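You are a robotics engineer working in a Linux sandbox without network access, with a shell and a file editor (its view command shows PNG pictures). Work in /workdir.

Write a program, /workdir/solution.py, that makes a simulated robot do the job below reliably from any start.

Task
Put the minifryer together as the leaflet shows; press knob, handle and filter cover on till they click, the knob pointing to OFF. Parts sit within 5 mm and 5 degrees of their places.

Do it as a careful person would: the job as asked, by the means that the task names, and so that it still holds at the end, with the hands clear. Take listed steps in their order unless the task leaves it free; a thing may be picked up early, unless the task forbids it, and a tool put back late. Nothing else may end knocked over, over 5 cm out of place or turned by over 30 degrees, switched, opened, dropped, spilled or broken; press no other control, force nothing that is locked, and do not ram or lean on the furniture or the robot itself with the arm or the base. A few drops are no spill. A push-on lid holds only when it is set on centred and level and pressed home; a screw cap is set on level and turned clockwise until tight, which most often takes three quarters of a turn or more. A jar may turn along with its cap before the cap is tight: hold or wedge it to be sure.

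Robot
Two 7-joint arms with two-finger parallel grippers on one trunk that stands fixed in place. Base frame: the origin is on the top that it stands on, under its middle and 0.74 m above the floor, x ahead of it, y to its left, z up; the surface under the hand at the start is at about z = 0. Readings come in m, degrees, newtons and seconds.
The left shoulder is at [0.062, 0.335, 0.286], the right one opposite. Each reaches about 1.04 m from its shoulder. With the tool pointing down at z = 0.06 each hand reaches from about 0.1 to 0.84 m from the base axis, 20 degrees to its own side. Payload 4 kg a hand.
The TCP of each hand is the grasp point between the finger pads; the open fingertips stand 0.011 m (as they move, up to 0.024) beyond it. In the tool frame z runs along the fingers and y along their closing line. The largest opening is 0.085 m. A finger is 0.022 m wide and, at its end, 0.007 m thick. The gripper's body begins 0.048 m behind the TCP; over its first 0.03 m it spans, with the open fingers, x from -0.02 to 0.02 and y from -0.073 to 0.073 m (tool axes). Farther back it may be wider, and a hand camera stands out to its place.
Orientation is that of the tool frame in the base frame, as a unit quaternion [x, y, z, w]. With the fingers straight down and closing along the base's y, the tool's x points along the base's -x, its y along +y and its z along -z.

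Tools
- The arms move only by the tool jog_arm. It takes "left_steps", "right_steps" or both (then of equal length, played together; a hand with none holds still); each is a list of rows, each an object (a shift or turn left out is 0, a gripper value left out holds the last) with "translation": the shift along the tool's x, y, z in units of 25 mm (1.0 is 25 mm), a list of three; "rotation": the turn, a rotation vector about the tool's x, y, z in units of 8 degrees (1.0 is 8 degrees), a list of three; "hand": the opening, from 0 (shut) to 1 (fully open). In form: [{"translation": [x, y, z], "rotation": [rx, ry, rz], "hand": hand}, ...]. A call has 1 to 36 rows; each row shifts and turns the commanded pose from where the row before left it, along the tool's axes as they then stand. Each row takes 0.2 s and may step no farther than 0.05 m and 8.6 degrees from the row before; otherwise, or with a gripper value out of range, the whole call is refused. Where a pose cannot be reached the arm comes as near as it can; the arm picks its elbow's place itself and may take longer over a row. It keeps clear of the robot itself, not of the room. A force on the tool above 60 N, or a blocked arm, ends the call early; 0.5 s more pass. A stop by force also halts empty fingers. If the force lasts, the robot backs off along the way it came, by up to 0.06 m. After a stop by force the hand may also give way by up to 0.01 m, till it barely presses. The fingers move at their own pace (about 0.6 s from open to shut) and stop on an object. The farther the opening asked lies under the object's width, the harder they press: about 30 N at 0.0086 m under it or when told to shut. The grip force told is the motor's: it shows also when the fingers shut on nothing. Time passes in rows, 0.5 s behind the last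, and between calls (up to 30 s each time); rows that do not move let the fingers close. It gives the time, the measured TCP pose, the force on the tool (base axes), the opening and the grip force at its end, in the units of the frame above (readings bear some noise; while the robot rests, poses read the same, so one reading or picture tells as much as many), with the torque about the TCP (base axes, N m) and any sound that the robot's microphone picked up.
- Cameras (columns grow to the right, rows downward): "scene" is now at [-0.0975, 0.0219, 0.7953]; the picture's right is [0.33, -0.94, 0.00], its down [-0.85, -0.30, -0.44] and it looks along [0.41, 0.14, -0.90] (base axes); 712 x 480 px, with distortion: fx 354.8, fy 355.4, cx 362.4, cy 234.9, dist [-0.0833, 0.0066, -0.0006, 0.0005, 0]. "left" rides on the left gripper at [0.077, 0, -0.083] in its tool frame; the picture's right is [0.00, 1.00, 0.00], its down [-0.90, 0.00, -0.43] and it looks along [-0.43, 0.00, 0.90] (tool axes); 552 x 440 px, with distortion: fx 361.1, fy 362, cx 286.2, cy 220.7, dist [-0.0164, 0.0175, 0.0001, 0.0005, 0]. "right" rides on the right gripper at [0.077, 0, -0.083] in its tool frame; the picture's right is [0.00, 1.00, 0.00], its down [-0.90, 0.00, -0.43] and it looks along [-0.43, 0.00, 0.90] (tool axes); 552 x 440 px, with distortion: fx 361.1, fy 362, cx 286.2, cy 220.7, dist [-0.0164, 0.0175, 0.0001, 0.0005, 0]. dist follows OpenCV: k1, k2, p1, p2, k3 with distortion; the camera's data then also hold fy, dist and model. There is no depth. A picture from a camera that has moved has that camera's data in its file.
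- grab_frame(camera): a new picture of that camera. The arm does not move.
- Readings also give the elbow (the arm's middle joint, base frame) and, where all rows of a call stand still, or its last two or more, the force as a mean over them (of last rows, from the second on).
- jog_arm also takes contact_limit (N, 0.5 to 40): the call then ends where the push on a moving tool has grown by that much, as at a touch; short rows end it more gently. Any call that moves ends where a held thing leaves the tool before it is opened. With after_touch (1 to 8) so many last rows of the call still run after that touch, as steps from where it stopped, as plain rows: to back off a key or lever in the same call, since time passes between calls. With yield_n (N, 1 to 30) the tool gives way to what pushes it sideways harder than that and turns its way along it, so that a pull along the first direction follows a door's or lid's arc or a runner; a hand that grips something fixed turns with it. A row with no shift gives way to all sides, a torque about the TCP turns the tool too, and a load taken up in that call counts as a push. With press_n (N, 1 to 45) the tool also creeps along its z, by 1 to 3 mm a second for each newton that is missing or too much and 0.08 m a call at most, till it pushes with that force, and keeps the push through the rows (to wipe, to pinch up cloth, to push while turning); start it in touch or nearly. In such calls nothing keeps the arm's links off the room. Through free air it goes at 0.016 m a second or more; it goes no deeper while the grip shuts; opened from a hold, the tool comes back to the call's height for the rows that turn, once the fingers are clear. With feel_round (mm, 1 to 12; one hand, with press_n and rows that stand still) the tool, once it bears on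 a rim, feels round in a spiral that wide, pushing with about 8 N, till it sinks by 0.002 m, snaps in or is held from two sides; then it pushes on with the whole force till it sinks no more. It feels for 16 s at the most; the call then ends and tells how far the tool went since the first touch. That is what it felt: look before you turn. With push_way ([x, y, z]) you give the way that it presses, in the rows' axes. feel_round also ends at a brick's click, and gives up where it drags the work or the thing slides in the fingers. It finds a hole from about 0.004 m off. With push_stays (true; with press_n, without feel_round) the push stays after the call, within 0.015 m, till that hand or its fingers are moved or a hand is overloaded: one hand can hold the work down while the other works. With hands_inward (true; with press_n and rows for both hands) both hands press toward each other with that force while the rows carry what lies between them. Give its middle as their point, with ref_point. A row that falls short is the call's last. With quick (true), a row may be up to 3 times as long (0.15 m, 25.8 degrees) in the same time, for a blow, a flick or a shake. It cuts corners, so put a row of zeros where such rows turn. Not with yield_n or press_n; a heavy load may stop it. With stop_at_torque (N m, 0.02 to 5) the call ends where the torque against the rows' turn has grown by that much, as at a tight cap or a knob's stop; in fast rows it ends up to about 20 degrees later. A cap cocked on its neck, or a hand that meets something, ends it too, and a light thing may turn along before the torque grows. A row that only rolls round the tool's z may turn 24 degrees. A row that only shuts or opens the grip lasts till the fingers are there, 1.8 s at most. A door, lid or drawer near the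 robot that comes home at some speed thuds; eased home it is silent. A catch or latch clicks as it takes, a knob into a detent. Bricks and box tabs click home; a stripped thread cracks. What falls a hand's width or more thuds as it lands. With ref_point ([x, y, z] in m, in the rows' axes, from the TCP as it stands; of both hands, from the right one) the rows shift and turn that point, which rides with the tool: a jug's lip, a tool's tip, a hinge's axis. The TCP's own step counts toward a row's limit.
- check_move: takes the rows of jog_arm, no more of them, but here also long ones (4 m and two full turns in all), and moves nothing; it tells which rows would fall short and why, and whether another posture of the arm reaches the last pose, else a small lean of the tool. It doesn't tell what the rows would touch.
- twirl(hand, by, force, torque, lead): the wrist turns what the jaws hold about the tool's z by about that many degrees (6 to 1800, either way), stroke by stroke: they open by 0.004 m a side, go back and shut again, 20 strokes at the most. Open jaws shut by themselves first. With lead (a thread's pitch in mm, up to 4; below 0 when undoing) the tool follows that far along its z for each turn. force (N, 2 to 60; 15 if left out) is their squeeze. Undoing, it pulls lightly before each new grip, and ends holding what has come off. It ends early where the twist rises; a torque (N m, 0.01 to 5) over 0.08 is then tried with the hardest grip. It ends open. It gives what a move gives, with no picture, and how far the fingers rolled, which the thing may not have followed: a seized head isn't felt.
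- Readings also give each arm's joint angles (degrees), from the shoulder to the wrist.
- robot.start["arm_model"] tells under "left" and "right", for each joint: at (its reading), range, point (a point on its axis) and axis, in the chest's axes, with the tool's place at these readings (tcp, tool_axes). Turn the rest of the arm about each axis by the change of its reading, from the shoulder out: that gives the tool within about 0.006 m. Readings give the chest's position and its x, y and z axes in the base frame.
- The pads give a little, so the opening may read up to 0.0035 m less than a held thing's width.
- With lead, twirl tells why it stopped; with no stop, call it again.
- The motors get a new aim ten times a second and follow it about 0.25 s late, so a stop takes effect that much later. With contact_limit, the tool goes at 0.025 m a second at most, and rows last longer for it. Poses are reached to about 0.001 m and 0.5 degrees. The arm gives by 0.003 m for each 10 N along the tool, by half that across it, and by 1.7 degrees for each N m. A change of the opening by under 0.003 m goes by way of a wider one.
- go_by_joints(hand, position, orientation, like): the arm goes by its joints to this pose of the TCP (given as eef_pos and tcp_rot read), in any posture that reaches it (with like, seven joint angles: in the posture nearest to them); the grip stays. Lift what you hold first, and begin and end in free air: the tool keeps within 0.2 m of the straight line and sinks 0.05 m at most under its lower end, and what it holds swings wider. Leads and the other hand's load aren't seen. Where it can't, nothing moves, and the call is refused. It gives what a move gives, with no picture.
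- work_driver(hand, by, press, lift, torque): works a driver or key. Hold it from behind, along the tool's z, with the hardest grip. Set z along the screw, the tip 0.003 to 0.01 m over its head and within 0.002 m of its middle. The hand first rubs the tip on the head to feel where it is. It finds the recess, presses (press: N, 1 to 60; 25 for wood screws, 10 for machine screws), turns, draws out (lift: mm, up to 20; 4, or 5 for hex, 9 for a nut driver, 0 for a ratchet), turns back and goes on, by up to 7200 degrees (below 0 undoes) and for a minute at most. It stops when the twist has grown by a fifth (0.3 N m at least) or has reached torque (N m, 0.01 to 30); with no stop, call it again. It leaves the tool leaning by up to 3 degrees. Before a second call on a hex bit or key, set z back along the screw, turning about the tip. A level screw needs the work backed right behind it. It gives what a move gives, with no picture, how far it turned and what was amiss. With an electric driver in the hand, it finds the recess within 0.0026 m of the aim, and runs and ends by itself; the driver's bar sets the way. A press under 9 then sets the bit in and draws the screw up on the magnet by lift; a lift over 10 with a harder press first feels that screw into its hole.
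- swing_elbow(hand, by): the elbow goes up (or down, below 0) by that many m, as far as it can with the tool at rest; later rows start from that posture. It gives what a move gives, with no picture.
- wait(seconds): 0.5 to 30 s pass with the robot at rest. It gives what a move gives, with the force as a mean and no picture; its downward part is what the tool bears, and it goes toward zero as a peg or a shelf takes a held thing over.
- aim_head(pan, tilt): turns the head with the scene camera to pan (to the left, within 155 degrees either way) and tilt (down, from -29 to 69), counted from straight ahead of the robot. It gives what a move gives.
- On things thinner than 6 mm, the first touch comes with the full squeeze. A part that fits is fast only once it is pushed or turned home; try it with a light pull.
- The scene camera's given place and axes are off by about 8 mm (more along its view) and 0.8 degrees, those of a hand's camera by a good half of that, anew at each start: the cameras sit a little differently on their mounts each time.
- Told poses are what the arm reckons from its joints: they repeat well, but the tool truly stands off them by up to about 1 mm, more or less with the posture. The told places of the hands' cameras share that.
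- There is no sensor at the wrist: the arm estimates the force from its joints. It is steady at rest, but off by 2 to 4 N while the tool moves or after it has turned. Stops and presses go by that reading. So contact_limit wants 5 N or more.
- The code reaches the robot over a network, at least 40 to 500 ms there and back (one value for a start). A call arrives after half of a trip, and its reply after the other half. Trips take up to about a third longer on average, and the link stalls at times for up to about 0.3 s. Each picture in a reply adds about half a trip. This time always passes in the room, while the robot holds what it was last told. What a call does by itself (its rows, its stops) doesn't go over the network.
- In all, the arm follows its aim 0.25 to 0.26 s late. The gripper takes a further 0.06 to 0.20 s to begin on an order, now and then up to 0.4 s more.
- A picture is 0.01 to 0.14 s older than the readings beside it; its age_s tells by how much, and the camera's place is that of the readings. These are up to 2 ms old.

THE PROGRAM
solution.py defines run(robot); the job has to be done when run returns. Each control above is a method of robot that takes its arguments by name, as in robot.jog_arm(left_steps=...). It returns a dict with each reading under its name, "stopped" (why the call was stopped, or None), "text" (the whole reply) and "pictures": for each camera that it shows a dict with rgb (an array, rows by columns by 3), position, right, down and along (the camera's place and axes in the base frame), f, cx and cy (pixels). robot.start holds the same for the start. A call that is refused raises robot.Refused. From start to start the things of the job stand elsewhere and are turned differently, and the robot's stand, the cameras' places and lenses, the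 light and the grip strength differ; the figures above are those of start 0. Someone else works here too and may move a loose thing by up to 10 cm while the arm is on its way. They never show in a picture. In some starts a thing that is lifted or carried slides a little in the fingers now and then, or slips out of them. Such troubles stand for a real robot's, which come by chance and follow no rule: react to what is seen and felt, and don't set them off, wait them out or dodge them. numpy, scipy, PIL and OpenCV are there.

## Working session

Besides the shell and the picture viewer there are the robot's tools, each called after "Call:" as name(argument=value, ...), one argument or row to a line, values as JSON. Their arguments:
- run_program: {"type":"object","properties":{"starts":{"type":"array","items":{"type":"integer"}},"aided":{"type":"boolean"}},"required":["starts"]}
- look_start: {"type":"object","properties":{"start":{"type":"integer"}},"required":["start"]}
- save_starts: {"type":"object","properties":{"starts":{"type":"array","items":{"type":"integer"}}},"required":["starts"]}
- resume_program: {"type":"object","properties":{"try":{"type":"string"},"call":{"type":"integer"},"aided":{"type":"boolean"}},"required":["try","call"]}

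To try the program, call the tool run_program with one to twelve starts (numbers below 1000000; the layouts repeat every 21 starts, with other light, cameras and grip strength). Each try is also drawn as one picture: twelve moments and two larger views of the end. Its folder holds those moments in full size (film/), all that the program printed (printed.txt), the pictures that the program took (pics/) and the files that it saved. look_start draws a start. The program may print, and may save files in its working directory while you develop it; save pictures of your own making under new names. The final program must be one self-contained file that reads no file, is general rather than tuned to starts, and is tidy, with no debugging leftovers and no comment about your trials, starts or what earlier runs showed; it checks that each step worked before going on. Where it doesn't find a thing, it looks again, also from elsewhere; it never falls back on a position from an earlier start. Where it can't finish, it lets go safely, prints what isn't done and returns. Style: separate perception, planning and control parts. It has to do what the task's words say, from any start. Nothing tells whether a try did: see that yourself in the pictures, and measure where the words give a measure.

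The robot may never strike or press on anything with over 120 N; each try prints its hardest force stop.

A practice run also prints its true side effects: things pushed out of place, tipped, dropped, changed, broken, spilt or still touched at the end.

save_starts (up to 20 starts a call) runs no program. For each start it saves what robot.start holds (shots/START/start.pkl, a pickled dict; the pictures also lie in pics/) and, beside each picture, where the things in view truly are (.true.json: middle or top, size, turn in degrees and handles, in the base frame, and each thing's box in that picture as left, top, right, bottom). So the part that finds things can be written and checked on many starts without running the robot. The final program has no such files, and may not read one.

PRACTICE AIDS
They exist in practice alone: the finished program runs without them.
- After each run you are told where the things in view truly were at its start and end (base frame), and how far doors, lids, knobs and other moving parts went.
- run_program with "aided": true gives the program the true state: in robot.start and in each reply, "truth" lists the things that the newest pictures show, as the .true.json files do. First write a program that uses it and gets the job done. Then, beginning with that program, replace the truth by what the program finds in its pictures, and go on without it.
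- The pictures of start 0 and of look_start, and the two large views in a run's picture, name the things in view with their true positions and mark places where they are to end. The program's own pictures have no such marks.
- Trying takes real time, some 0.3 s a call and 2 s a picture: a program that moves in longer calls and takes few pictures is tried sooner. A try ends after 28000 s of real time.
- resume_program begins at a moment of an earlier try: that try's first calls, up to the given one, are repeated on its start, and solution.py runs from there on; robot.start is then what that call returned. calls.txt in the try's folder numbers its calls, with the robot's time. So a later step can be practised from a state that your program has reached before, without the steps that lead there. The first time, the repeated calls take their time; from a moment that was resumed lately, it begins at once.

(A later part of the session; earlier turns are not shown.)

```bash
cd /workdir && cat src/42_transfer.py src/43_job.py; cat dev/hooks.py dev/build.py dev/x_pan.py
```

```text
LET_GO_HEIGHT = 12 * MM  # over its seat, up to which a part that does not click may be let go
ROOM_IN_PAN = 60.5 * MM, 67.3 * MM  # for the shut fingertips, from its middle along x and y


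class Transfer:
    """One hand's work on one part, from the approach to the release."""

    def __init__(self, hand, planner, plan):
        self.hand, self.planner, self.plan = hand, planner, plan
        self.scene, self.part, self.grip = planner.scene, planner.part, plan.grip
        self.opening = self.grip.width + 2 * self.grip.play
        self.held = None  # the part's pose in the tool frame, while it is in the fingers
        self.origin = None  # the part's pose before it was lifted

    def tool_for(self, place):
        return place @ inverse(self.held)

    def height_over(self, seat):
        return (inverse(seat) @ self.hand.tool @ self.held)[2, 3]

    def check_grip(self):
        if abs(self.hand.width - self.grip.width) > 5 * MM:
            raise Setback(f"the {self.part.name} is not in the fingers")

    def watch(self):
        """Takes a picture and sees how the part lies in the fingers."""
        view = self.hand.picture()
        self.check_grip()
        held = self.scene.track_held(self.part, self.held, view)
        if held is None:
            raise Setback(f"the {self.part.name} is not seen in the fingers")
        self.held = held
        return view

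    def sight(self):
        """Takes a picture of the part before the fingers; returns the tool pose that takes it."""
        if not self.scene.track(self.part, [self.hand.picture()]):
            raise Moved(f"the {self.part.name} is not where it was")
        return self.scene.places[self.part] @ self.grip.take

    def take(self):
        hand, planner, back = self.hand, self.planner, shift(z=-STAND_OFF)
        hand.travel(planner.perch(hand.side, self.scene.places[self.part] @ self.grip.take @ back))
        take = self.sight()
        hand.move(planner.overhead(take @ back))
        hand.open(self.opening)
        hand.move(take @ back, pace=CARRY_PACE)
        take = self.sight()
        if hand.feel_to(take @ shift(z=-0.8 * STAND_OFF), take) and gap(hand.tool, take)[0] > 2.5 * MM:
            raise Setback(f"the fingers met something on their way to the {self.part.name}")
        take = self.sight()
        if gap(hand.tool, take)[0] > 4 * MM:
            hand.feel_to(take)
        hand.open(0)
        miss = step_between(hand.tool, take)
        self.held = shift(miss[0], 0, miss[2]) @ inverse(self.grip.take)
        self.check_grip()

    def lift(self):
        self.origin = self.hand.tool @ self.held
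        self.held = inverse(self.grip.hold) @ self.grip.take @ self.held
        self.hand.move(self.planner.lifted(self.hand.tool, self.grip.hold), pace=GENTLE_PACE)
        self.watch()

    def carry(self, goal):
        hand, planner, hold = self.hand, self.planner, inverse(self.held)
        ends = (planner.lifted(tool, hold) for tool in (hand.tool, goal @ hold))
        _, tools = planner.route(hand.side, *ends, hold, self.grip.width)
        if tools is None:
            raise Setback(f"there is no way to carry the {self.part.name} as it lies in the fingers")
        hand.move(*tools, pace=CARRY_PACE)

    def lay_down(self, goal):
        self.carry(goal)
        self.hand.move(self.tool_for(shift(z=0.04) @ goal), pace=CARRY_PACE)
        self.hand.feel_to(self.tool_for(shift(z=-0.01) @ goal))

    def watch_seat(self):
        """Takes a picture that shows the part and its host; returns the seat."""
        scene, part, view = self.scene, self.part, self.watch()
        if not scene.track_fryer([view]):
            raise Moved("the fryer is not where it was")
        if part.host is not HOUSING:
            scene.track(part.host, [view], upright_prior(1, 0.2, 0.2, 0.5))
        return nearest_twin(part, scene.seat(part), self.plan.goal)

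    def aim(self):
        """Holds the part just over the mouth of its seat, correcting by pictures; returns the seat."""
        for clearance in (0.025, 0.005, 0.004, 0.004):
            seat = self.watch_seat()
            tool = self.tool_for(seat @ shift(0, -self.part.shy, self.part.entry + clearance))
            miss = np.linalg.norm((tool - self.hand.tool)[:2, 3])
            self.hand.move(raised(tool, self.hand.tool[2, 3]), tool, pace=GENTLE_PACE)
            if clearance < 0.005 and miss < 1 * MM:
                break
        return seat

    def insert(self):
        """Lowers the part onto its seat, and presses it home if it has to click."""
        hand, part = self.hand, self.part
        self.carry(self.plan.goal @ shift(y=-part.shy))
        for attempt in range(3):
            seat, hand.clicked = self.aim(), False
            if part is PAN:
                self.lower_pan(seat)
            else:
                hand.feel_to(*(self.tool_for(seat @ shift(z=z)) for z in (part.entry + 0.004, -0.005)))
            if part.clicks:
                self.press_home(seat)
            elif attempt and self.height_over(seat) > LET_GO_HEIGHT:
                hand.press(10, feel_round=4)
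            if hand.clicked if part.clicks else self.height_over(seat) < LET_GO_HEIGHT:
                return
            hand.move(shift(z=part.entry + 0.025 - self.height_over(seat)) @ hand.tool, pace=GENTLE_PACE)
        raise Setback(f"the {part.name} would not go home")

    def press_home(self, seat):
        if not self.hand.clicked and self.height_over(seat) < self.part.entry / 2:
            self.hand.press(20)
        if not self.hand.clicked:
            self.hand.press(22, feel_round=4)
        if self.hand.clicked and self.part is HANDLE:
            self.slide(self.scene.seat(BASKET) @ HANDLE.seat)

    def lower_pan(self, seat):
        """Inside the housing the hand comes upright, so that its outer finger passes the housing's wall."""
        hand, grip, hanging = self.hand, self.grip, self.held
        if hand.feel_to(self.tool_for(seat @ shift(z=0.035))):
            return
        out = np.sign(grip.leave[0, 3])
        slid = np.subtract(*(apply(held, RIM * (out, 1, 1)) for held in (hanging, inverse(grip.hold))))
        self.held = shift(slid[0], 0, slid[2]) @ inverse(grip.leave)
        way = [self.tool_for(seat @ shift(out * x * MM, 0, z * MM)) for x, z in ((3, 35), (3, 15), (-0.5, 5), (-0.5, -2))]
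        hand.move(way[0], pace=GENTLE_PACE)
        if hand.feel_to(*way[1:], limit=12) and self.height_over(seat) > LET_GO_HEIGHT:
            self.held = hanging
            hand.move(way[0], self.tool_for(seat @ shift(z=0.035)), pace=GENTLE_PACE)

    def slide(self, seat):
        """Shifts the part, which rests on its host, to the middle of its seat."""
        place = level(self.hand.tool @ self.held)
        self.hand.feel_to(shift(z=place[2, 3] - seat[2, 3] + 0.5 * MM) @ seat @ inverse(place) @ self.hand.tool)

    def centre_pan(self):
        """Pushes the pan to the middle of the housing, from inside and with the shut fingertips."""
        hand, place = self.hand, self.scene.places[PAN]
        seat = nearest_twin(PAN, self.scene.seat(PAN), place)
        middle = place @ pinch((0, 0, 88), 90 * np.sign(-self.grip.leave[1, 0]), 0, 0)
        hand.move(self.planner.overhead(middle))
        hand.open(0)
        if not hand.feel_to(shift(z=0.02) @ middle, middle):
            for axis, room, miss in zip(place[:3, :2].T, ROOM_IN_PAN, step_between(place, seat)):
                if abs(miss) > 1.2 * MM:
                    hand.move(shift(*axis * np.sign(miss) * (room - 6 * MM)) @ middle, pace=CARRY_PACE)
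                    hand.feel_to(shift(*axis * (np.sign(miss) * room + miss)) @ middle)
                    hand.move(middle, pace=CARRY_PACE)
        hand.move(self.planner.overhead(middle), pace=CARRY_PACE)
        hand.open(FULL_OPENING)

    def release(self):
        hand = self.hand
        if self.held is not None:
            self.scene.places[self.part], self.held = hand.tool @ self.held, None
            hand.open(max(self.opening, hand.width + 10 * MM))
        away = hand.tool @ shift(z=-STAND_OFF * (hand.tool[2, 3] < self.planner.clear_height))
        hand.move(away, self.planner.overhead(away), pace=CARRY_PACE)
        hand.open(FULL_OPENING)

    def rise(self):
        self.hand.move(self.planner.perch(self.hand.side, self.hand.tool))

    def withdraw(self):
        """After a setback: puts back what the hand carries, and brings the hand up."""
        if self.held is not None and self.origin is not None and self.hand.width > 3 * MM:
            self.hand.move(self.planner.lifted(self.hand.tool, inverse(self.held)), pace=GENTLE_PACE)
            self.lay_down(self.origin)
        self.release()
        self.rise()


ATTEMPTS = 8


class Job:
    """The steps of the assembly."""

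    def __init__(self, robot):
        self.crew = Crew(robot)
        self.scene = Scene({side: arm.shoulder for side, arm in self.crew.arms.items()})

    def survey(self):
        for views in self.crew.tours():
            self.scene.survey(views)
            if len(self.scene.places) == len(PLAINEST_FIRST):
                break
        for side, hand in self.crew.hands.items():
            hand.mount_error = nudge(self.scene.mounts[side])
        if HOUSING not in self.scene.places:
            raise Setback("the housing is not to be seen")

    def search(self, part):
        """Finds a loose part that is no longer where it was."""
        scene = self.scene
        scene.places.pop(part, None)
        views = self.crew.hand.look_around()
        if scene.locate(part, views) and scene.track_fryer(views):
            return
        for views in self.crew.tours():
            if (scene.track_fryer(views) or scene.locate_fryer(views)) and scene.locate(part, views):
                return
        raise Setback(f"the {part.name} is not to be seen")

    def inspect(self, transfer):
        """Sees where the part has come to lie on the fryer."""
        scene, part, views = self.scene, transfer.part, [transfer.hand.picture()]
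        transfer.rise()
        views += transfer.hand.look_around()
        parts = [part]
        if part is HANDLE:
            parts.insert(0, BASKET)
            scene.places[BASKET] = level(scene.places[HANDLE]) @ inverse(HANDLE.seat)
        for _ in range(2):
            seen = scene.track_fryer(views)
            if parts[0].host is not HOUSING:
                scene.track(part.host, views)
            seen &= scene.track_seated(parts, views)
        if not seen:
            raise Setback(f"the {part.name} is not where it was put")

    def bring(self, part, penalties):
        """Carries the part to its seat, or to a spot from which that is easier; tells whether it is seated."""
        scene = self.scene
        if part not in scene.places:
            self.search(part)
        planner = Planner(self.crew.arms, part, scene)
        plan = planner.plan(scene.places[part], scene.seat(part), penalties)
        if plan is None:
            raise Setback(f"no hand can bring the {part.name} to its place")
        transfer = Transfer(self.crew.use(plan.side), planner, plan)
        try:
            transfer.take()
            transfer.lift()
            if not plan.seats:
                transfer.lay_down(plan.goal)
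                transfer.release()
                transfer.rise()
                return False
            transfer.insert()
            transfer.release()
            self.inspect(transfer)
            for _ in range(2):
                if part is PAN and np.linalg.norm(scene.misfit(PAN)[:2]) > 1.8 * MM:
                    transfer.centre_pan()
                    self.inspect(transfer)
            return True
        except Setback as setback:
            print("Trying again:", setback)
            penalties[plan.side, plan.grip] += 0.5 if isinstance(setback, Moved) else 3
            transfer.withdraw()
            self.search(part)
            return False

    def install(self, part):
        penalties = defaultdict(float)
        if not any(self.bring(part, penalties) for _ in range(ATTEMPTS)):
            raise Setback(f"the {part.name} could not be fitted")
        self.scene.fryer.append(part)

    def run(self):
        try:
            self.survey()
            for part in STEPS:
                if part not in self.scene.fryer:
                    self.install(part)
            self.crew.rest()
        except Setback as setback:
            print("Not done:", setback)


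def run(robot):
    Job(robot).run()
# development-only logging, exec'd at the end of solution.py
import pickle as _pk, os as _os, time as _time, traceback as _tb
_os.makedirs('v',exist_ok=True); _LOG=open('log.txt','w',buffering=1); _J={'n':0,'t':0,'truth':{}}
np.set_printoptions(suppress=True,linewidth=200)
_NAMES={'minifryer housing':(HOUSING,-4.5,62),'oil pan':(PAN,0,50),'control head':(HEAD,76.5,77),'small fry basket':(BASKET,28.5,52),'minifryer lid':(LID,0,26),'grease filter':(FILTER,0,4.5),'heat knob':(KNOB,0,11),'basket handle':(HANDLE,36.5,9),'filter cover':(COVER,0,6.5)}
def _log(*a): print('%6.1f'%_J['t'],*a,file=_LOG)
def _st(s): return '(%.1f %.1f %.1f | %.1f %.1f %.1f)'%(*(s[:3]*1e3),*np.degrees(s[3:]))
def _err(p,T):
    if p not in _J['truth']: return ''
    c,yaw,tilt,y,z=_J['truth'][p]; e=(apply(T,np.array([0,-y,z])*MM)-c)*1e3; per=360/len(p.twins)
    return 'err(%.1f %.1f %.1f yaw %.1f tilt %.1f/%d)'%(*e,(yaw_of(T)-yaw+per/2)%per-per/2,tilt_of(T),tilt)
def _tp(p): c,yaw,tilt,y,z=_J['truth'][p]; return shift(*c)@turn(Z,yaw)@shift(0,y*MM,-z*MM)
def _true(p,host=None):
    if p not in _J['truth'] or p.host not in _J['truth']: return ''
    s=_tp(p.host)@p.seat if host is None or p.host is HOUSING else _tp(HOUSING)@p.host.seat@p.seat
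    d=step_between(s,nearest_twin(p,_tp(p),s)); return 'TRUE(%.0f %.0f %.0f yaw %.0f tilt %d)'%(*(d[:3]*1e3),np.degrees(d[5]),_J['truth'][p][2])
def _state():
    j=_J.get('job')
    if j: _pk.dump(dict(places={p.name:T for p,T in j.scene.places.items()},mounts=j.scene.mounts,fryer=[p.name for p in j.scene.fryer],boards=[(s.boxes,f) for s,f in j.scene.boards],bounds=j.scene.bounds,side=j.crew.hand.side,calls=_J.get('calls')),open('v/%03d.state'%_J['n'],'wb'))
def _wrap(cls,name,after=None,before=None):
    f=getattr(cls,name,None)
    if f is None: return
    def g(self,*a,**k):
        b=before(self,*a,**k) if before else None
        r=f(self,*a,**k)
        if after: after(self,r,b,*a,**k)
        return r
    setattr(cls,name,g)
def _call(h,r,b,control,**k):
    R=h.reply; _J['t']=R['t']; _J['calls']=_J.get('calls',0)+1; s=h.side; rows=k.get(s+'_steps',[{}]); opt={a:v for a,v in k.items() if a in('contact_limit','press_n','feel_round')}
    if 'hand' in rows[0]: opt['hand']=round(rows[0]['hand']*85)
    if opt or r or R.get('heard'): _log('    #%d'%_J['calls'],s[0],control,opt,'z %.1f w %.1f'%(1e3*h.tool[2,3],1e3*h.width),'F',R[s+'_wrist_force'],'G',R[s+'_finger_force'],'HEARD '+str(R['heard']) if R.get('heard') else '',('STOP '+r[:110]) if r else '')
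_wrap(Hand,'call',_call)
class _Tap:
    def __init__(s,r): s.r=r
    def __getattr__(s,k): return getattr(s.r,k)
    def grab_frame(s,camera):
        r=s.r.grab_frame(camera=camera); _state(); _J['n']+=1; _J['calls']+=1; h=_J['job'].crew.hands.get(camera)
        for t in r.get('truth') or []:
            if t['name'] in _NAMES: p,y,z=_NAMES[t['name']]; _J['truth'][p]=(np.array(t['centre']),t['yaw'],t['tilt'],y,z)
        _pk.dump({**r['pictures'][camera],'hand':camera,'width':h and h.width,'truth':r.get('truth'),'q':h and h.reply[camera+'_joint angles']},open('v/%03d.pkl'%_J['n'],'wb')); return r
_fe=fit_edges
def fit_edges(*a,**k):
    f=_fe(*a,**k); _J.setdefault('fits',[]).append(f); return f
def _pp(p): return p if isinstance(p,Part) else p[0] if isinstance(p[0],Part) else HOUSING
def _b(s,p,*a,**k): _J['fits']=[]; return s.places.get(_pp(p))
def _sc(): return ' '.join('%.2f/%.1f'%(f.score,f.cover) for f in sorted(_J['fits'],key=lambda f:-f.evidence*(len(_J['fits'])>3))[:3])
def _a(tag):
    def f(s,r,b,p,*a,**k):
        p=_pp(p); T=s.places.get(p)
        _log('  v%d'%_J['n'],tag,p.name,bool(r),_sc(),_st(step_between(b,T)) if b is not None and T is not None else '',_err(p,T) if T is not None else '')
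    return f
for _n in ('track','locate','track_fryer','locate_fryer','track_seated'): _wrap(Scene,_n,_a(_n),_b)
_wrap(Scene,'track_held',lambda s,r,b,p,held,v,*a:_log('  v%d'%_J['n'],'held',p.name,_sc(),_st(step_between(held,r)) if r is not None else None,'w %.1f'%(1e3*v.opening),_err(p,s.places[p])),_b)
_wrap(Planner,'plan',lambda s,r,b,*a,**k:_log('PLAN',s.part.name,r and '%s grip %d lean %.0f cost %.1f %s'%(r.side,s.part.grips.index(r.grip) if r.grip in s.part.grips else -1,180-tilt_of(r.grip.take),r.cost,'seat' if r.seats else 'RELAY')))
_wrap(Job,'inspect',lambda s,r,b,*a,**k:(lambda p:_log('DONE',p.name,_st(s.scene.misfit(p)),_true(p)))(a[0] if isinstance(a[0],Part) else a[0].part))
def _si(self,msg): Exception.__init__(self,msg); _log('SETBACK',msg)
Setback.__init__=_si
def run(robot):
    t0=_time.time(); job=_J['job']=Job(_Tap(robot))
    if _os.path.exists('/workdir/dev/resume.state') and robot.start['t']>0:
        d=_pk.load(open('/workdir/dev/resume.state','rb')); P={p.name:p for p in PLAINEST_FIRST}; S=job.scene
        S.places={P[k]:T for k,T in d['places'].items()}; S.mounts=d['mounts']; S.fryer=[P[k] for k in d['fryer']]; S.bounds=d['bounds']
        S.boards=[(board_shape(round(b[0,1,0]*2e3)),f) for b,f in d['boards']]; job.crew.hand=job.crew.hands[d['side']]; job.survey=lambda:None
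        for k,h in job.crew.hands.items(): h.mount_error=nudge(S.mounts[k])
    try: job.run()
    except Exception: _log(_tb.format_exc()); print(_tb.format_exc()[-600:])
    _state(); _log('END real %.0f s'%(_time.time()-t0),*[p.name+' '+_true(p,HOUSING) for p in STEPS if _J['truth']])
import sys,glob
s=''.join(open(f).read() for f in sorted(glob.glob('/workdir/src/*.py')))
if 'dev' in sys.argv: s+="\n\nexec(open('/workdir/dev/hooks.py').read())\n"
for a in sys.argv[2:]: s+="exec(open('/workdir/dev/%s').read())\n"%a
open('/workdir/solution.py','w').write(s); compile(s,'solution.py','exec'); print(len(s.splitlines()),'lines')
def _run(self):
    self.survey(); S=self.scene
    PAN.grips=[g for g in PAN.grips if g.cost<.2]
    pl=Planner(self.crew.arms,PAN,S); plan=pl.plan(S.places[PAN],S.seat(PAN),{}); h=self.crew.use(plan.side)
    out=np.sign(plan.grip.leave[0,3]); rim=turn(Z,90-90*out)@shift(*RIM); fing=inverse(rim)@plan.grip.leave
    h.travel(pl.perch(h.side,S.places[PAN]@plan.grip.take@shift(z=-.07)))
    def state(tag):
        h.picture(); c,yaw,tilt,_,_=_J['truth'][PAN]
        return '%s w %.1f tilt %d c %s'%(tag,h.width*1e3,tilt,((apply(inverse(h.tool),c)-c0)*1e3).round(0))
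    for depth,slant in ((28,0),(35,15),(35,0),(39,10),(43,10),(48,8),(55,8),(43,0),(55,0),(28,18.5)):
        g=rim@turn(Y,slant)@shift(z=(28-depth)*MM)@fing; c0=apply(inverse(g),[0,0,.05])
        try:
            h.move(S.places[PAN]@g@shift(z=-.09)); h.open(.035); v=h.picture()
            if not S.track(PAN,[v]): S.locate(PAN,[v])
            T=S.places[PAN]@g; h.feel_to(T@shift(z=-.07),T); h.open(0); a=[state('shut')]
            h.move(shift(z=.12)@T,pace=GENTLE_PACE); a.append(state('up'))
            h.move(*[shift(x,0,z)@T for x,z in ((0,.2),(.05,.12),(0,.2),(0,.1))],pace=CARRY_PACE); h.call('wait',seconds=4); a.append(state('later'))
            h.feel_to(T); h.open(.035); h.move(T@shift(z=-.09),pace=CARRY_PACE)
        except Setback as e:
            a.append(str(e)[25:90]); h.open(.06); h.move(raised(h.tool,.25))
        _log('X',depth,slant,' | '.join(a))
Job.run=_run
```

```bash
cd /workdir && for s in 69 70 71; do grep ' X ' runs/020_start$s/log.txt | cut -c1-170; echo; done; cat dev/lib.py dev/ev.py dev/sub.py dev/show.py
```

```text
 171.6 X 28 0 shut w 10.8 tilt 2 c [1. 3. 4.] | up w 10.8 tilt 20 c [-0. 20. 22.] | later w 10.8 tilt 19 c [-0. 20. 21.]
 210.8 X 35 15 shut w 10.8 tilt 0 c [ 0. -0.  0.] | up w 10.3 tilt 1 c [-1.  0.  0.] | later w 10.3 tilt 1 c [-0.  1.  0.]
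 250.4 X 35 0 shut w 11.2 tilt 1 c [-1.  2.  3.] | up w 11.5 tilt 10 c [-1. 10. 13.] | later w 11.2 tilt 12 c [-1. 11. 14.]
 288.1 X 39 10 shut w 11.5 tilt 0 c [ 1. -1. -1.] | up w 11.5 tilt 0 c [ 1. -1. -0.] | later w 11.5 tilt 1 c [ 1. -0. -0.]
 326.4 X 43 10 shut w 9.6 tilt 1 c [ 1. -2. -2.] | up w 9.6 tilt 1 c [-0. -1. -2.] | later w 9.6 tilt 2 c [ 0. -1. -1.]
 364.2 X 48 8 shut w 8.4 tilt 0 c [-0. -1. -0.] | up w 8.4 tilt 0 c [ 0. -0. -0.] | later w 8.4 tilt 0 c [-1. -0.  0.]
 402.8 X 55 8 shut w 7.2 tilt 0 c [-0. -1.  1.] | up w 7.2 tilt 1 c [0. 0. 1.] | later w 7.2 tilt 1 c [-0. -0.  2.]
 442.0 X 43 0 shut w 9.6 tilt 1 c [-0.  4.  3.] | up w 9.6 tilt 3 c [-1.  4.  4.] | later w 9.6 tilt 4 c [-1.  5.  6.]
 479.9 X 55 0 shut w 8.9 tilt 1 c [-1.  3.  4.] | up w 7.2 tilt 9 c [-1.  8. 13.] | later w 7.2 tilt 9 c [-1.  8. 13.]
 520.1 X 28 18.5 shut w 10.8 tilt 0 c [-0.  0. -0.] | up w 10.8 tilt 0 c [ 0. -0. -2.] | later w 10.8 tilt 0 c [-1.  0. -1.]

 159.7 X 28 0 shut w 10.8 tilt 1 c [-1.  2.  3.] | up w 10.4 tilt 5 c [-1.  3.  6.] | later w 10.8 tilt 19 c [-1. 20. 21.]
 197.1 X 35 15 shut w 12.0 tilt 3 c [-0. -4. -7.] | up w 12.0 tilt 4 c [-1. -5. -7.] | later w 12.0 tilt 3 c [-1. -5. -7.]
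 233.7 X 35 0 shut w 11.2 tilt 2 c [-1.  3.  4.] | up w 12.0 tilt 8 c [-1.  8. 10.] | later w 12.0 tilt 9 c [-1.  8. 11.]
 271.2 X 39 10 shut w 9.2 tilt 1 c [ 0. -1. -7.] | up w 9.2 tilt 1 c [ 0. -1. -7.] | later w 9.2 tilt 1 c [ 0. -1. -6.]
 308.5 X 43 10 shut w 9.2 tilt 1 c [-1. -2. -4.] | up w 9.2 tilt 2 c [ 0. -2. -4.] | later w 9.2 tilt 2 c [-1. -1. -4.]
 344.1 X 48 8 shut w 8.0 tilt 0 c [ 0. -1. -2.] | up w 8.0 tilt 1 c [-0. -0. -2.] | later w 8.0 tilt 0 c [-0. -0. -1.]
 379.5 X 55 8 shut w 7.2 tilt 0 c [-0. -1. -0.] | up w 7.2 tilt 1 c [ 1. -0.  0.] | later w 7.2 tilt 1 c [0. 1. 0.]
 403.7 X 43 0 shut w 10.0 tilt 1 c [-1.  4.  3.] | up w 9.2 tilt 3 c [-1.  5.  4.] |  stopped in row 16 (left hand): the held thing left the tool; the
 439.2 X 55 0 shut w 0.0 tilt 7 c [ 10. 116.   6.] | up w 0.0 tilt 7 c [ 11. 117. 110.] | later w 0.0 tilt 7 c [ 10. 117.  90.]
 475.8 X 28 18.5 shut w 0.0 tilt 9 c [ -3.  96. -44.] | up w 0.0 tilt 9 c [ -3. 134.  70.] | later w 0.0 tilt 9 c [ -3. 128.  50.]

 159.9 X 28 0 shut w 11.1 tilt 1 c [-2.  3.  3.] | up w 10.5 tilt 5 c [-1.  4.  6.] | later w 10.5 tilt 4 c [-1.  5.  6.]
 194.9 X 35 15 shut w 10.7 tilt 0 c [-2.  0.  0.] | up w 10.7 tilt 1 c [-2.  1. -0.] | later w 10.7 tilt 0 c [-2.  1.  1.]
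 230.7 X 35 0 shut w 11.5 tilt 1 c [-1.  3.  3.] | up w 12.8 tilt 6 c [-1.  7.  8.] | later w 12.0 tilt 10 c [-1. 10. 10.]
 266.5 X 39 10 shut w 11.5 tilt 0 c [-1.  0. -1.] | up w 11.5 tilt 1 c [-1.  0. -1.] | later w 11.5 tilt 0 c [-1. -0. -1.]
 300.8 X 43 10 shut w 9.2 tilt 1 c [-2. -1. -2.] | up w 9.2 tilt 2 c [-1. -1. -2.] | later w 9.7 tilt 2 c [-1.  2.  3.]
 335.2 X 48 8 shut w 8.4 tilt 1 c [-0.  0. -2.] | up w 8.4 tilt 1 c [ 0. -0. -1.] | later w 8.4 tilt 1 c [-1.  0. -1.]
 369.2 X 55 8 shut w 6.7 tilt 0 c [-2.  1. -1.] | up w 7.1 tilt 1 c [-2.  1. -0.] | later w 7.1 tilt 1 c [-2.  1. -0.]
 405.6 X 43 0 shut w 10.1 tilt 1 c [-2.  4.  3.] | up w 9.2 tilt 3 c [-1.  5.  4.] | later w 9.2 tilt 4 c [-1.  5.  4.]
 439.6 X 55 0 shut w 8.4 tilt 1 c [-2.  5.  4.] | up w 7.1 tilt 9 c [-2.  8. 12.] | later w 7.1 tilt 9 c [-1.  9. 11.]
 509.0 X 28 18.5 shut w 10.7 tilt 0 c [ 2. -2. -0.] | up w 10.7 tilt 1 c [2. 1. 1.] | later w 10.7 tilt 3 c [2. 3. 6.]

import glob,pickle,sys,os,re,time
def source(maxn='99'):
    return ''.join(open(f).read() for f in sorted(glob.glob('/workdir/src/*.py')) if os.path.basename(f)[:2]<=maxn)
for _f in sorted(glob.glob('/workdir/src/*.py')): exec(compile(open(_f).read(),_f,'exec'))
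np.set_printoptions(suppress=True,linewidth=200)
def loadv(pat):
    out={}
    for f in sorted(glob.glob(pat)):
        d=pickle.load(open(f,'rb')); v=View(d,d['hand'] if d['hand']!='scene' else None,d['width'] or 0); v.name=f.split('/')[-1][:-4]; v.d={k:x for k,x in d.items() if k!='rgb'}; out[v.name]=v
    return out
def draw(view,traces,scale=2,crop=True,gam=0.7,size=None,label=''):
    im=(255*(view.rgb[:,:,::-1]/255)**gam).astype('u1')
    px=np.concatenate([t.pixels for t in traces]) if traces else np.zeros((0,2))
    lo=np.array([0,0]);hi=np.array(im.shape[1::-1])
    if crop and len(px): lo=np.maximum(px.min(0)-15,0).astype(int);hi=np.minimum(px.max(0)+15,hi).astype(int)
    if size: scale=size/max(hi-lo)
    im=cv2.resize(im[lo[1]:hi[1],lo[0]:hi[0]],None,fx=scale,fy=scale,interpolation=cv2.INTER_CUBIC)
    for t in traces:
        if not len(t.index): continue
        o,w=match(*t.search(3),np.zeros(len(t.index)),0.8)
        for p,k in zip(t.pixels,w):
            cv2.circle(im,tuple(np.round(((p-lo+.5)*scale-.5)*8).astype(int).tolist()),8,(0,255,0) if k>.5 else (255,0,255),-1,cv2.LINE_AA,3)
    if view.hand: im=im[::-1,::-1].copy()
    cv2.putText(im,label or getattr(view,'name',''),(2,11),0,.4,(0,255,255))
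    return im
def sheet(f,ims,cols):
    rr=[]
    for k in range(0,len(ims),cols):
        r=ims[k:k+cols];H=max(i.shape[0] for i in r); rr.append(np.hstack([cv2.copyMakeBorder(i,0,H-i.shape[0],0,2,0) for i in r]))
    W=max(i.shape[1] for i in rr); cv2.imwrite(f,np.vstack([cv2.copyMakeBorder(i,0,2,0,W-i.shape[1],0) for i in rr]))
def ortho(view,T,ax,c,u,v,s=3,gam=0.6,g=10):
    U,W=np.meshgrid(np.arange(u[0],u[1],1/s),np.arange(v[1],v[0],-1/s))
    P=np.zeros(U.shape+(3,)); a,b=[i for i in range(3) if i!=ax]; P[...,a]=U;P[...,b]=W;P[...,ax]=c
    im=cv2.remap((255*(view.rgb[:,:,::-1]/255)**gam).astype('u1'),view.project(apply(T,P*MM))[0].astype('f4'),None,cv2.INTER_CUBIC)
    ov=im.copy()
    for k in range(-300,300,g):
        cv2.line(ov,(int((k-u[0])*s),0),(int((k-u[0])*s),9999),(0,255,0),1); cv2.line(ov,(0,int((v[1]-k)*s)),(9999,int((v[1]-k)*s)),(0,255,0),1)
    im=cv2.addWeighted(im,.75,ov,.25,0)
    for k in range(-300,300,2*g):
        cv2.putText(im,str(k),(int((k-u[0])*s)+1,10),0,.35,(0,0,255)); cv2.putText(im,str(k),(0,int((v[1]-k)*s)-1),0,.35,(0,0,255))
    return im
def zoom(view,p,half,s,gam=.7):
    c=view.project(np.array(p))[0]; M=np.array([[-s,0,s*(c[0]+half)],[0,-s,s*(c[1]+half)]])
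    return cv2.warpAffine((255*(view.rgb[:,:,::-1]/255)**gam).astype('u1'),M,(int(2*half*s),)*2,flags=cv2.INTER_CUBIC)
PARTS={p.name:p for p in PLAINEST_FIRST}
NAMES={'minifryer housing':(HOUSING,-4.5,62),'oil pan':(PAN,0,50),'control head':(HEAD,76.5,77),'small fry basket':(BASKET,28.5,52),'minifryer lid':(LID,0,26),'grease filter':(FILTER,0,4.5),'heat knob':(KNOB,0,11),'basket handle':(HANDLE,36.5,9),'filter cover':(COVER,0,6.5)}
def truth_of(v):
    out={}
    for t in v.d.get('truth') or []:
        if t['name'] in NAMES: p,y,z=NAMES[t['name']]; out[p]=shift(*t['centre'])@turn(Z,t['yaw'])@shift(0,y*MM,-z*MM)
    return out
def state(run,n):
    "scene after picture n was processed"
    d=pickle.load(open(glob.glob('/workdir/runs/%s/v/%03d.state'%(run,n))[0],'rb'))
    S=Scene({'left':np.array([.062,.335,.286]),'right':np.array([.062,-.335,.286])})
    S.places={PARTS[k]:T for k,T in d['places'].items()}; S.mounts=d['mounts']; S.fryer=[PARTS[k] for k in d['fryer']]; S.bounds=d['bounds']
    S.boards=[(board_shape(round(b[0,1,0]*2e3)),f) for b,f in d['boards']]; S.d=d
    return S
def pic(run,n,S=None):
    v=list(loadv('/workdir/runs/%s/v/%03d.pkl'%(run,n)).values())[0]
    S=S or state(run,max(n,10))
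    if v.hand: v.correct(nudge(S.mounts[v.hand]))
    return v
# ev.py runglob : compact event list per start
import sys,glob,re
for f in sorted(glob.glob('/workdir/runs/%s/log.txt'%sys.argv[1])):
    out=[]
    for l in open(f):
        t=l[:6].strip()
        if m:=re.search(r'PLAN (.*) (l|r)\w+ grip (\S+) lean (\S+) cost (\S+) (\w+)',l): out.append('| %s %s%s/%s c%s%s'%(m[1].split()[-1],m[2].upper(),m[3],m[4],m[5],'' if m[6]=='seat' else ' '+m[6]))
        elif 'PLAN' in l: out.append('| '+l[12:].strip())
        elif m:=re.search(r'v(\d+) held .*?\((.*?)\|(.*?)\)',l):
            a=[abs(float(x)) for x in (m[2]+m[3]).split()]
            if max(a)>2.5: out.append('v%s slid %.0f/%.0f'%(m[1],max(a[:3]),max(a[3:])))
        elif 'SETBACK' in l: out.append('%s !%s!'%(t,'SLIP' if 'left the tool' in l else l[15:75].strip()))
        elif 'feel_round' in l: out.append('feel'+('+' if 'snap' in l else ''))
        elif 'Error' in l: out.append(l.strip()[:100])
        elif 'END' in l:
            v=[[abs(float(x)) for x in re.findall(r'-?\d+',s)] for s in re.findall(r'TRUE\((.*?)\)',l)]
            if v: out.append('=> worst %.1f mm %d deg'%(max((a[0]**2+a[1]**2+a[2]**2)**.5 for a in v),max(max(a[3:]) for a in v)))
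    print(f.split('/')[-2][9:],' '.join(out))
def sub(f,a,b):
    f='/workdir/'+(f if '/' in f else __import__('glob').glob('/workdir/src/%s*'%f)[0][9:]); s=open(f).read(); assert s.count(a)>=1,(f,a); open(f,'w').write(s.replace(a,b))
def between(f,a,b,new):
    "replace from a up to (not including) b"
    f='/workdir/'+(f if '/' in f else __import__('glob').glob('/workdir/src/%s*'%f)[0][9:]); s=open(f).read(); i=s.index(a); j=s.index(b,i+1) if b else len(s); open(f,'w').write(s[:i]+new+s[j:])
# show.py run cols scale n1 n2 ... : pictures with the state after each drawn in
from lib import *
run,cols,scale=sys.argv[1],int(sys.argv[2]),float(sys.argv[3]); ims=[]
for a in sys.argv[4:]:
    n=int(a.rstrip('r')); S=state(run,max(n,10)); v=pic(run,n,S)
    tr=[] if a.endswith('r') else [Trace(v,p.shape,T,S.others(p)) for p,T in S.places.items()]
    ims.append(draw(v,tr,scale,crop=False))
sheet('/tmp/s.png',ims,cols)
```

```bash
cd /workdir/dev && python ev.py '019*' 2>&1 | cut -c1-220; sed -n 1,60p ../runs/019_start66/log.txt | cut -c1-170
```

```text
66 | pan L0/18 c0.9 | head R7/20 c2.7 feel | knob L16/0 c0.1 | basket L16/0 c0.1 v47 slid 3/1 | handle L24/30 c7.9 RELAY | handle L15/10 c0.5 | lid L5/0 c0.1 | filter L5/0 c0.1 | cover R17/10 c1.5 => worst 3.3 mm 1 deg
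67 | pan L2/0 c4.1 v14 slid 7/3 | head R16/0 c0.2 v34 slid 6/0 | knob L5/0 c0.1 | basket L5/0 c0.2 v59 slid 5/2 feel | handle R8/30 c3.8 | lid L16/0 c0.2 | filter L16/0 c0.1 715.6 !the filter is not where it was! | filte
68 | pan L19/9 c1.8 149.8 !SLIP! | pan L20/0 c2.1 v19 slid 5/1 | head R15/10 c0.5 | knob R2/30 c8.1 RELAY 351.9 !SLIP! 634.1 !the knob is not to be seen! => worst 634.6 mm 180 deg
69 | pan L19/9 c1.8 | head R7/20 c1.6 | knob L16/0 c0.1 | basket L16/0 c0.1 | handle R7/20 c3.9 | lid L5/0 c0.1 | filter R4/10 c0.5 | cover L5/0 c0.2 feel+ => worst 2.2 mm 1 deg
70 | pan L2/0 c1.8 146.8 !SLIP! | pan L20/0 c1.9 184.9 !SLIP! 194.4 !the left arm was stopped: stopped in row 4 (left hand): the! => worst 613.6 mm 168 deg
71 | pan L2/0 c2.0 v14 slid 7/4 v15 slid 14/9 v16 slid 5/3 167.8 !the fryer is not where it was! | pan L20/0 c2.3 v25 slid 7/4 v26 slid 6/2 v27 slid 4/2 | head L15/10 c1.3 | knob R14/20 c1.6 v48 slid 11/5 v49 slid 11/4 |
72 0.0 !the right arm refused: it found no way there; nothing moved!
73 | pan L18/18 c1.2 v18 slid 8/1 v19 slid 7/4 feel | head R5/0 c0.2 v35 slid 6/0 | knob R4/10 c0.6 | basket L16/0 c0.1 | handle L5/0 c0.2 | lid R5/0 c0.1 | filter L17/10 c0.5 | cover R13/30 c3.6 => worst 2.4 mm 1 deg
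  89.0   v10 locate lid True 0.90/5.5 0.90/5.5 0.90/5.5  err(-1.4 -0.2 0.3 yaw -0.3 tilt 0.1/0)
  89.0   v10 locate housing True 0.72/4.1 0.72/4.1 0.72/4.1  err(-0.1 0.1 2.3 yaw -0.2 tilt 0.4/0)
  89.0   v10 locate pan True 0.75/2.1 0.75/2.1 0.75/2.1  err(1.1 -0.5 2.7 yaw -0.5 tilt 4.3/4)
  89.0   v10 locate control head True 0.66/4.4 0.66/4.4 0.66/4.4  err(-0.9 0.7 -0.2 yaw 0.1 tilt 5.5/6)
  89.0   v10 locate basket True 0.63/3.3 0.63/3.3 0.63/3.3  err(0.1 -3.2 4.6 yaw -0.3 tilt 1.2/0)
  89.0   v10 locate filter cover True 0.85/3.9 0.85/3.9 0.85/3.9  err(-0.9 0.1 0.4 yaw -0.0 tilt 0.6/0)
  89.0   v10 locate handle True 0.90/4.0 0.90/4.0 0.90/4.0  err(0.5 -0.2 3.1 yaw 0.3 tilt 8.3/8)
  89.0   v10 locate knob True 0.73/4.3 0.73/4.3 0.73/4.3  err(-1.0 -0.2 0.5 yaw -0.8 tilt 0.7/0)
  89.0   v10 locate filter True 0.71/3.9 0.71/3.9 0.71/3.9  err(-1.6 0.1 0.2 yaw -0.5 tilt 0.6/0)
  89.0 PLAN pan left grip 0 lean 18 cost 0.9 seat
 133.3   v11 track pan True 0.89/1.0 (-0.4 0.7 -0.8 | -0.2 -0.1 -0.0) err(-0.0 0.1 1.1 yaw -0.5 tilt 4.3/4)
 136.5     #38 l jog_arm {'hand': 35} z 207.7 w 35.2 F [-0.1, 0.7, 1.5] G 0.0  
 138.7   v12 track pan True 0.86/0.8 (-0.3 -0.0 -0.2 | 0.0 0.1 -0.0) err(-0.2 -0.1 0.8 yaw -0.5 tilt 4.2/4)
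 143.4     #42 l jog_arm {'contact_limit': 8} z 108.8 w 35.2 F [-0.8, 0.1, 1.3] G 0.1  
 144.6   v13 track pan True 0.72/0.3 (0.5 -0.0 0.4 | 0.2 -0.2 0.1) err(0.2 -0.1 1.3 yaw -0.3 tilt 4.2/4)
 146.5     #45 l jog_arm {'hand': 0} z 109.1 w 10.7 F [-0.3, -0.2, 0.5] G 27.7  
 151.9   v14 held pan 0.72/0.3 0.71/0.3 (0.1 1.0 -0.0 | 0.5 -0.3 0.0) w 10.7 err(-0.5 -0.2 1.1 yaw 0.2 tilt 5.8/6)
 157.8   v15 held pan 0.67/0.3 0.69/0.3 (0.0 -0.1 0.3 | -0.1 0.1 -0.2) w 10.7 err(0.7 0.1 1.5 yaw -0.2 tilt 0.0/0)
 157.8   v15 track_fryer housing True 0.55/0.4 0.56/0.4 (0.9 -1.2 0.1 | 0.0 -0.1 -1.0) err(-1.3 -0.8 0.7 yaw -1.2 tilt 0.3/0)
 160.7   v16 held pan 0.66/0.3 0.67/0.3 (0.2 -0.0 0.1 | -0.0 -0.0 -0.0) w 10.7 err(0.2 -0.3 1.6 yaw -0.2 tilt 0.0/0)
 160.7   v16 track_fryer housing True 0.54/0.4 0.53/0.4 0.51/0.4 (0.4 -0.5 0.0 | 0.0 -0.1 -0.1) err(-1.7 -1.0 0.7 yaw -1.4 tilt 0.2/0)
 163.5   v17 held pan 0.66/0.3 0.65/0.3 (0.1 0.0 0.1 | 0.0 -0.0 0.0) w 10.7 err(0.4 0.3 1.9 yaw -0.2 tilt 0.0/0)
 163.5   v17 track_fryer housing True 0.57/0.4 0.54/0.3 0.54/0.3 (0.1 0.2 0.0 | -0.0 -0.1 -0.0) err(-1.5 -1.0 0.8 yaw -1.4 tilt 0.1/0)
 169.4     #59 l jog_arm {'contact_limit': 8} z 150.9 w 10.7 F [0.0, 0.9, -2.5] G 27.9  
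 174.4     #61 l jog_arm {'contact_limit': 12} z 125.0 w 10.7 F [1.9, 3.4, -1.6] G 27.9  STOP stopped in row 11 (left hand): the force on the tool changed by as much as w
 176.5     #62 l jog_arm {'hand': 35} z 125.0 w 35.2 F [0.9, 0.9, 0.8] G 0.2  
 180.4     #65 l jog_arm {'hand': 85} z 207.5 w 85.0 F [0.4, 0.2, -0.5] G 0.1  
 188.4   v20 track_fryer housing True 0.60/0.7 0.60/0.7 (-1.3 2.0 0.0 | -0.2 0.0 1.2) err(0.7 0.3 0.8 yaw -0.2 tilt 0.2/0)
 188.4   v20 track_seated pan True 0.80/2.2 0.80/2.2 0.80/2.3 (0.7 0.0 -9.3 | -0.0 -0.5 0.4) err(-0.6 -0.4 0.2 yaw 0.1 tilt 0.1/0)
 188.4   v20 track_fryer housing True 0.62/0.7 0.62/0.7 (-0.0 -0.1 -0.0 | -0.1 0.0 -0.0) err(0.7 0.3 0.8 yaw -0.2 tilt 0.2/0)
 188.4   v20 track_seated pan True 0.80/2.2 0.80/2.2 0.80/2.2 (-0.0 0.0 -0.0 | 0.0 0.0 -0.0) err(-0.6 -0.4 0.2 yaw 0.1 tilt 0.1/0)
 188.4 DONE pan (-1.3 -0.7 -0.6 | -0.1 0.0 -0.7) TRUE(-2 1 -0 yaw -1 tilt 0)
 188.4 PLAN control head right grip 7 lean 20 cost 2.7 seat
 198.8   v21 track control head True 0.74/1.0 (-0.7 -0.9 0.2 | -0.3 -0.0 0.0) err(0.2 0.5 -0.0 yaw 0.1 tilt 5.9/6)
 202.0     #80 r jog_arm {'hand': 58} z 206.7 w 58.5 F [3.6, 3.8, -0.7] G 0.0  
 204.0   v22 track control head True 0.79/1.0 (-1.1 0.4 -0.4 | 0.0 0.2 0.0) err(0.6 -0.2 -0.5 yaw 0.1 tilt 5.8/6)
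 208.5     #84 r jog_arm {'contact_limit': 8} z 139.6 w 58.0 F [0.8, -0.1, -0.4] G 0.1  
 209.7   v23 track control head True 0.73/0.7 (-0.0 0.2 0.2 | 0.1 -0.1 0.0) err(0.6 -0.3 -0.4 yaw 0.1 tilt 5.8/6)
 211.8     #87 r jog_arm {'hand': 0} z 139.6 w 46.0 F [0.1, 1.8, 0.5] G 28.3  
 216.6   v24 held control head 0.72/0.8 0.73/0.8 (-0.0 1.0 -0.1 | 0.3 0.1 0.1) w 46.0 err(-0.4 -1.0 -0.9 yaw 0.2 tilt 5.1/5)
 224.9   v25 held control head 0.71/0.8 0.71/0.8 (0.8 -0.1 -0.3 | -0.1 -0.3 0.1) w 46.0 err(-1.1 1.1 -0.7 yaw -0.2 tilt 0.0/0)
 224.9   v25 track_fryer housing True 0.75/0.4 0.75/0.4 (-0.7 -0.8 0.1 | 0.0 -0.1 0.0) err(-0.1 1.0 0.8 yaw -0.2 tilt 0.2/0)
 227.4   v26 held control head 0.70/0.8 0.68/0.8 (-0.0 -0.1 -0.0 | -0.0 0.0 0.0) w 46.0 err(-1.1 1.3 -1.5 yaw -0.3 tilt 0.0/0)
 227.4   v26 track_fryer housing True 0.71/0.4 0.71/0.4 (-0.4 -0.6 -0.5 | 0.0 -0.0 -0.1) err(-0.8 1.5 0.3 yaw -0.3 tilt 0.2/0)
 230.3   v27 held control head 0.66/0.8 0.66/0.8 (0.0 0.1 0.0 | 0.0 -0.0 0.0) w 46.0 err(-1.2 1.5 -0.7 yaw -0.3 tilt 0.0/0)
 230.3   v27 track_fryer housing True 0.83/0.3 0.83/0.3 (-0.0 -0.1 0.2 | -0.0 -0.0 0.2) err(-0.8 1.6 0.5 yaw -0.1 tilt 0.2/0)
 234.6     #101 r jog_arm {'contact_limit': 8} z 236.8 w 46.0 F [-0.6, -0.7, -3.5] G 28.1  STOP stopped in row 11 (right hand): the force on the tool changed by as much a
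 237.5   v28 held control head 0.70/0.8 0.70/0.8 (0.5 -0.1 -0.0 | -0.1 -0.2 -0.0) w 46.0 err(-0.2 1.7 -1.2 yaw -0.2 tilt 0.0/0)
 237.5   v28 track_fryer housing True 0.77/0.4 0.77/0.4 (0.2 0.3 -0.3 | -0.0 -0.0 0.0) err(-0.4 1.4 0.2 yaw -0.1 tilt 0.2/0)
 240.0   v29 held control head 0.70/0.8 0.70/0.8 (-0.0 0.0 -0.0 | 0.0 0.0 0.0) w 46.0 err(-0.9 1.1 -0.7 yaw -0.2 tilt 0.0/0)
 240.0   v29 track_fryer housing True 0.79/0.4 0.79/0.4 (0.1 -0.3 -0.2 | -0.0 -0.0 0.0) err(-0.7 1.3 0.0 yaw -0.0 tilt 0.3/0)
 243.1   v30 held control head 0.65/0.8 0.65/0.8 (0.0 -0.1 0.0 | -0.0 0.0 -0.0) w 46.0 err(-0.6 1.9 -1.0 yaw 0.3 tilt 0.0/0)
 243.1   v30 track_fryer housing True 0.86/0.3 0.86/0.3 (-0.3 -0.1 0.1 | -0.0 -0.0 -0.1) err(-0.8 1.6 0.1 yaw -0.1 tilt 0.3/0)
 247.3     #112 r jog_arm {'contact_limit': 8} z 236.8 w 46.0 F [0.8, 0.0, -1.8] G 27.8  STOP stopped in row 11 (right hand): the force on the tool changed by as much as 
 256.1     #113 r jog_arm {'press_n': 10, 'feel_round': 4} z 165.8 w 46.0 F [-0.4, -1.3, -1.8] G 27.6  STOP stopped in row 8 (right hand): it sank and bears again, or is 
 257.6     #114 r jog_arm {'hand': 58} z 165.7 w 58.5 F [0.5, 0.5, 0.1] G 0.1  
 260.1     #116 r jog_arm {'hand': 85} z 177.4 w 85.0 F [0.6, 0.4, -0.7] G 0.2  
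 267.6   v33 track_fryer housing True 0.77/1.7 0.77/1.7 (0.4 0.0 0.1 | -0.1 -0.0 0.0) err(-0.6 1.3 0.2 yaw -0.1 tilt 0.4/0)
 267.6   v33 track_seated control head True 0.66/2.5 0.66/2.5 0.66/2.5 (1.0 -0.9 -0.3 | -0.3 -0.3 0.2) err(-0.9 0.7 -1.1 yaw -0.0 tilt 0.5/0)
 267.6   v33 track_fryer housing True 0.77/1.7 0.77/1.7 (0.1 -0.1 0.0 | -0.1 -0.0 0.0) err(-0.7 1.2 0.3 yaw -0.0 tilt 0.5/0)
```

```bash
cd /workdir && sed -n 10,60p runs/019_start70/log.txt | cut -c1-260; tail -12 runs/019_start70/calls.txt | cut -c1-200; ls runs/019_start70 runs/019_start70/film; cat runs/019_start72/log.txt | cut -c1-300; ls runs/019_start72
```

```text
  88.5 PLAN pan left grip 2 lean 0 cost 1.8 seat
 130.1   v11 track pan True 0.90/1.0 (0.2 0.3 0.8 | -0.1 -0.0 -0.1) err(-0.0 -0.5 0.2 yaw -0.0 tilt 0.2/0)
 133.4     #38 l jog_arm {'hand': 35} z 215.0 w 35.2 F [1.7, 0.5, 0.2] G 0.1  
 135.6   v12 track pan True 0.84/0.5 (-0.1 -0.7 0.6 | -0.5 0.1 0.1) err(0.2 -0.4 0.8 yaw 0.1 tilt 0.3/0)
 140.2     #42 l jog_arm {'contact_limit': 8} z 103.7 w 35.2 F [-1.0, -0.8, -0.7] G 0.2  
 141.3   v13 track pan True 0.72/0.3 (-0.9 -2.0 -0.4 | -1.1 0.6 -0.0) err(1.3 -0.4 0.4 yaw 0.1 tilt 1.6/0)
 143.2     #45 l jog_arm {'hand': 0} z 105.0 w 11.2 F [0.1, -0.6, -0.2] G 32.1  
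 146.8     #46 l jog_arm {} z 239.1 w 0.0 F [0.4, -1.0, -0.9] G 24.6  STOP stopped in row 15 (left hand): the held thing left the tool; the commanded pose is now the measured one
 146.8 SETBACK the left arm was stopped: stopped in row 15 (left hand): the held thing left the tool; the commanded pose is now the measured one
 148.5     #47 l jog_arm {'hand': 35} z 237.9 w 34.8 F [0.5, -0.2, -1.6] G 0.1  
 151.3     #49 l jog_arm {'hand': 85} z 237.8 w 85.0 F [0.2, -0.4, -1.2] G 0.1  
 158.6   v15 locate pan True 0.91/1.9 0.91/1.9 0.91/1.9  err(0.2 0.1 0.3 yaw 0.1 tilt 2.8/3)
 158.6   v15 track_fryer housing True 0.00/0.0 (0.0 0.0 0.0 | 0.0 0.0 0.0) err(-0.5 -0.6 0.4 yaw -0.3 tilt 0.4/0)
 158.6 PLAN pan left grip 20 lean 0 cost 1.9 seat
 165.2   v16 track pan True 0.80/1.0 (-0.4 0.8 0.4 | 0.7 0.2 0.2) err(0.1 0.4 0.6 yaw 0.3 tilt 2.2/3)
 169.1     #61 l jog_arm {'hand': 35} z 215.3 w 35.2 F [-0.4, -1.6, -0.6] G 0.0  
 171.3   v17 track pan True 0.69/0.5 (0.3 -0.8 -0.0 | -0.5 -0.2 -0.2) err(-0.1 0.0 0.6 yaw 0.1 tilt 2.7/3)
 175.9     #65 l jog_arm {'contact_limit': 8} z 97.9 w 35.2 F [-2.6, 1.5, -1.2] G 0.0  
 177.1   v18 track pan True 0.70/0.2 (0.5 -0.3 -0.2 | -0.3 -0.2 -0.0) err(0.1 -0.2 0.4 yaw 0.1 tilt 3.0/3)
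 178.8     #68 l jog_arm {'hand': 0} z 98.9 w 11.2 F [-0.1, -0.6, -0.8] G 31.8  
 184.0     #69 l jog_arm {} z 319.9 w 0.0 F [-0.2, -0.8, -3.3] G 24.8 HEARD thud 
 184.9     #70 l jog_arm {} z 319.9 w 0.0 F [-0.5, -0.6, -2.0] G 24.5  STOP stopped in row 1 (left hand): the held thing left the tool; the commanded pose is now the measured one
 184.9 SETBACK the left arm was stopped: stopped in row 1 (left hand): the held thing left the tool; the commanded pose is now the measured one
 186.5     #71 l jog_arm {'hand': 35} z 319.9 w 34.8 F [-0.9, -0.1, -2.1] G 0.1  
 189.2     #73 l jog_arm {'hand': 85} z 319.9 w 85.0 F [-0.5, 0.2, -1.5] G 0.0  
 194.4     #78 l jog_arm {} z 355.6 w 84.8 F [1.9, -2.3, -1.2] G 0.1  STOP stopped in row 4 (left hand): the force on the tool passed its limit at 61 N (the readings are from after the 
 194.4 SETBACK the left arm was stopped: stopped in row 4 (left hand): the force on the tool passed its limit at 61 N (the readings are from after the stop); the commanded pose is now the measured one
 194.4 END real 295 s pan TRUE(-495 -362 -21 yaw 13 tilt 0) control head TRUE(352 4 -20 yaw 107 tilt 0) knob TRUE(451 -106 -166 yaw -168 tilt 0) basket TRUE(-244 45 -27 yaw -81 tilt 0) handle TRUE(-168 -96 -119 yaw -97 tilt 0) lid TRUE(214 66 -106 yaw 5 tilt 0
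67 177.2 s grab_frame
68 178.8 s jog_arm
69 184.0 s jog_arm
70 184.9 s jog_arm
71 186.5 s jog_arm
72 187.5 s jog_arm
73 189.2 s jog_arm
74 190.0 s jog_arm
75 191.3 s jog_arm
76 192.4 s wait
77 192.6 s grab_frame
78 194.4 s jog_arm
runs/019_start70:
calls.txt
film
film.png
log.txt
pics
printed.txt
solution.py
v

runs/019_start70/film:
00_0s.png
01_13s.png
02_21s.png
03_43s.png
04_57s.png
05_73s.png
06_87s.png
07_133s.png
08_150s.png
09_167s.png
10_177s.png
11_194s.png
   0.0 SETBACK the right arm refused: it found no way there; nothing moved
   0.0 END real 0 s
film
film.png
log.txt
pics
printed.txt
solution.py
v
```

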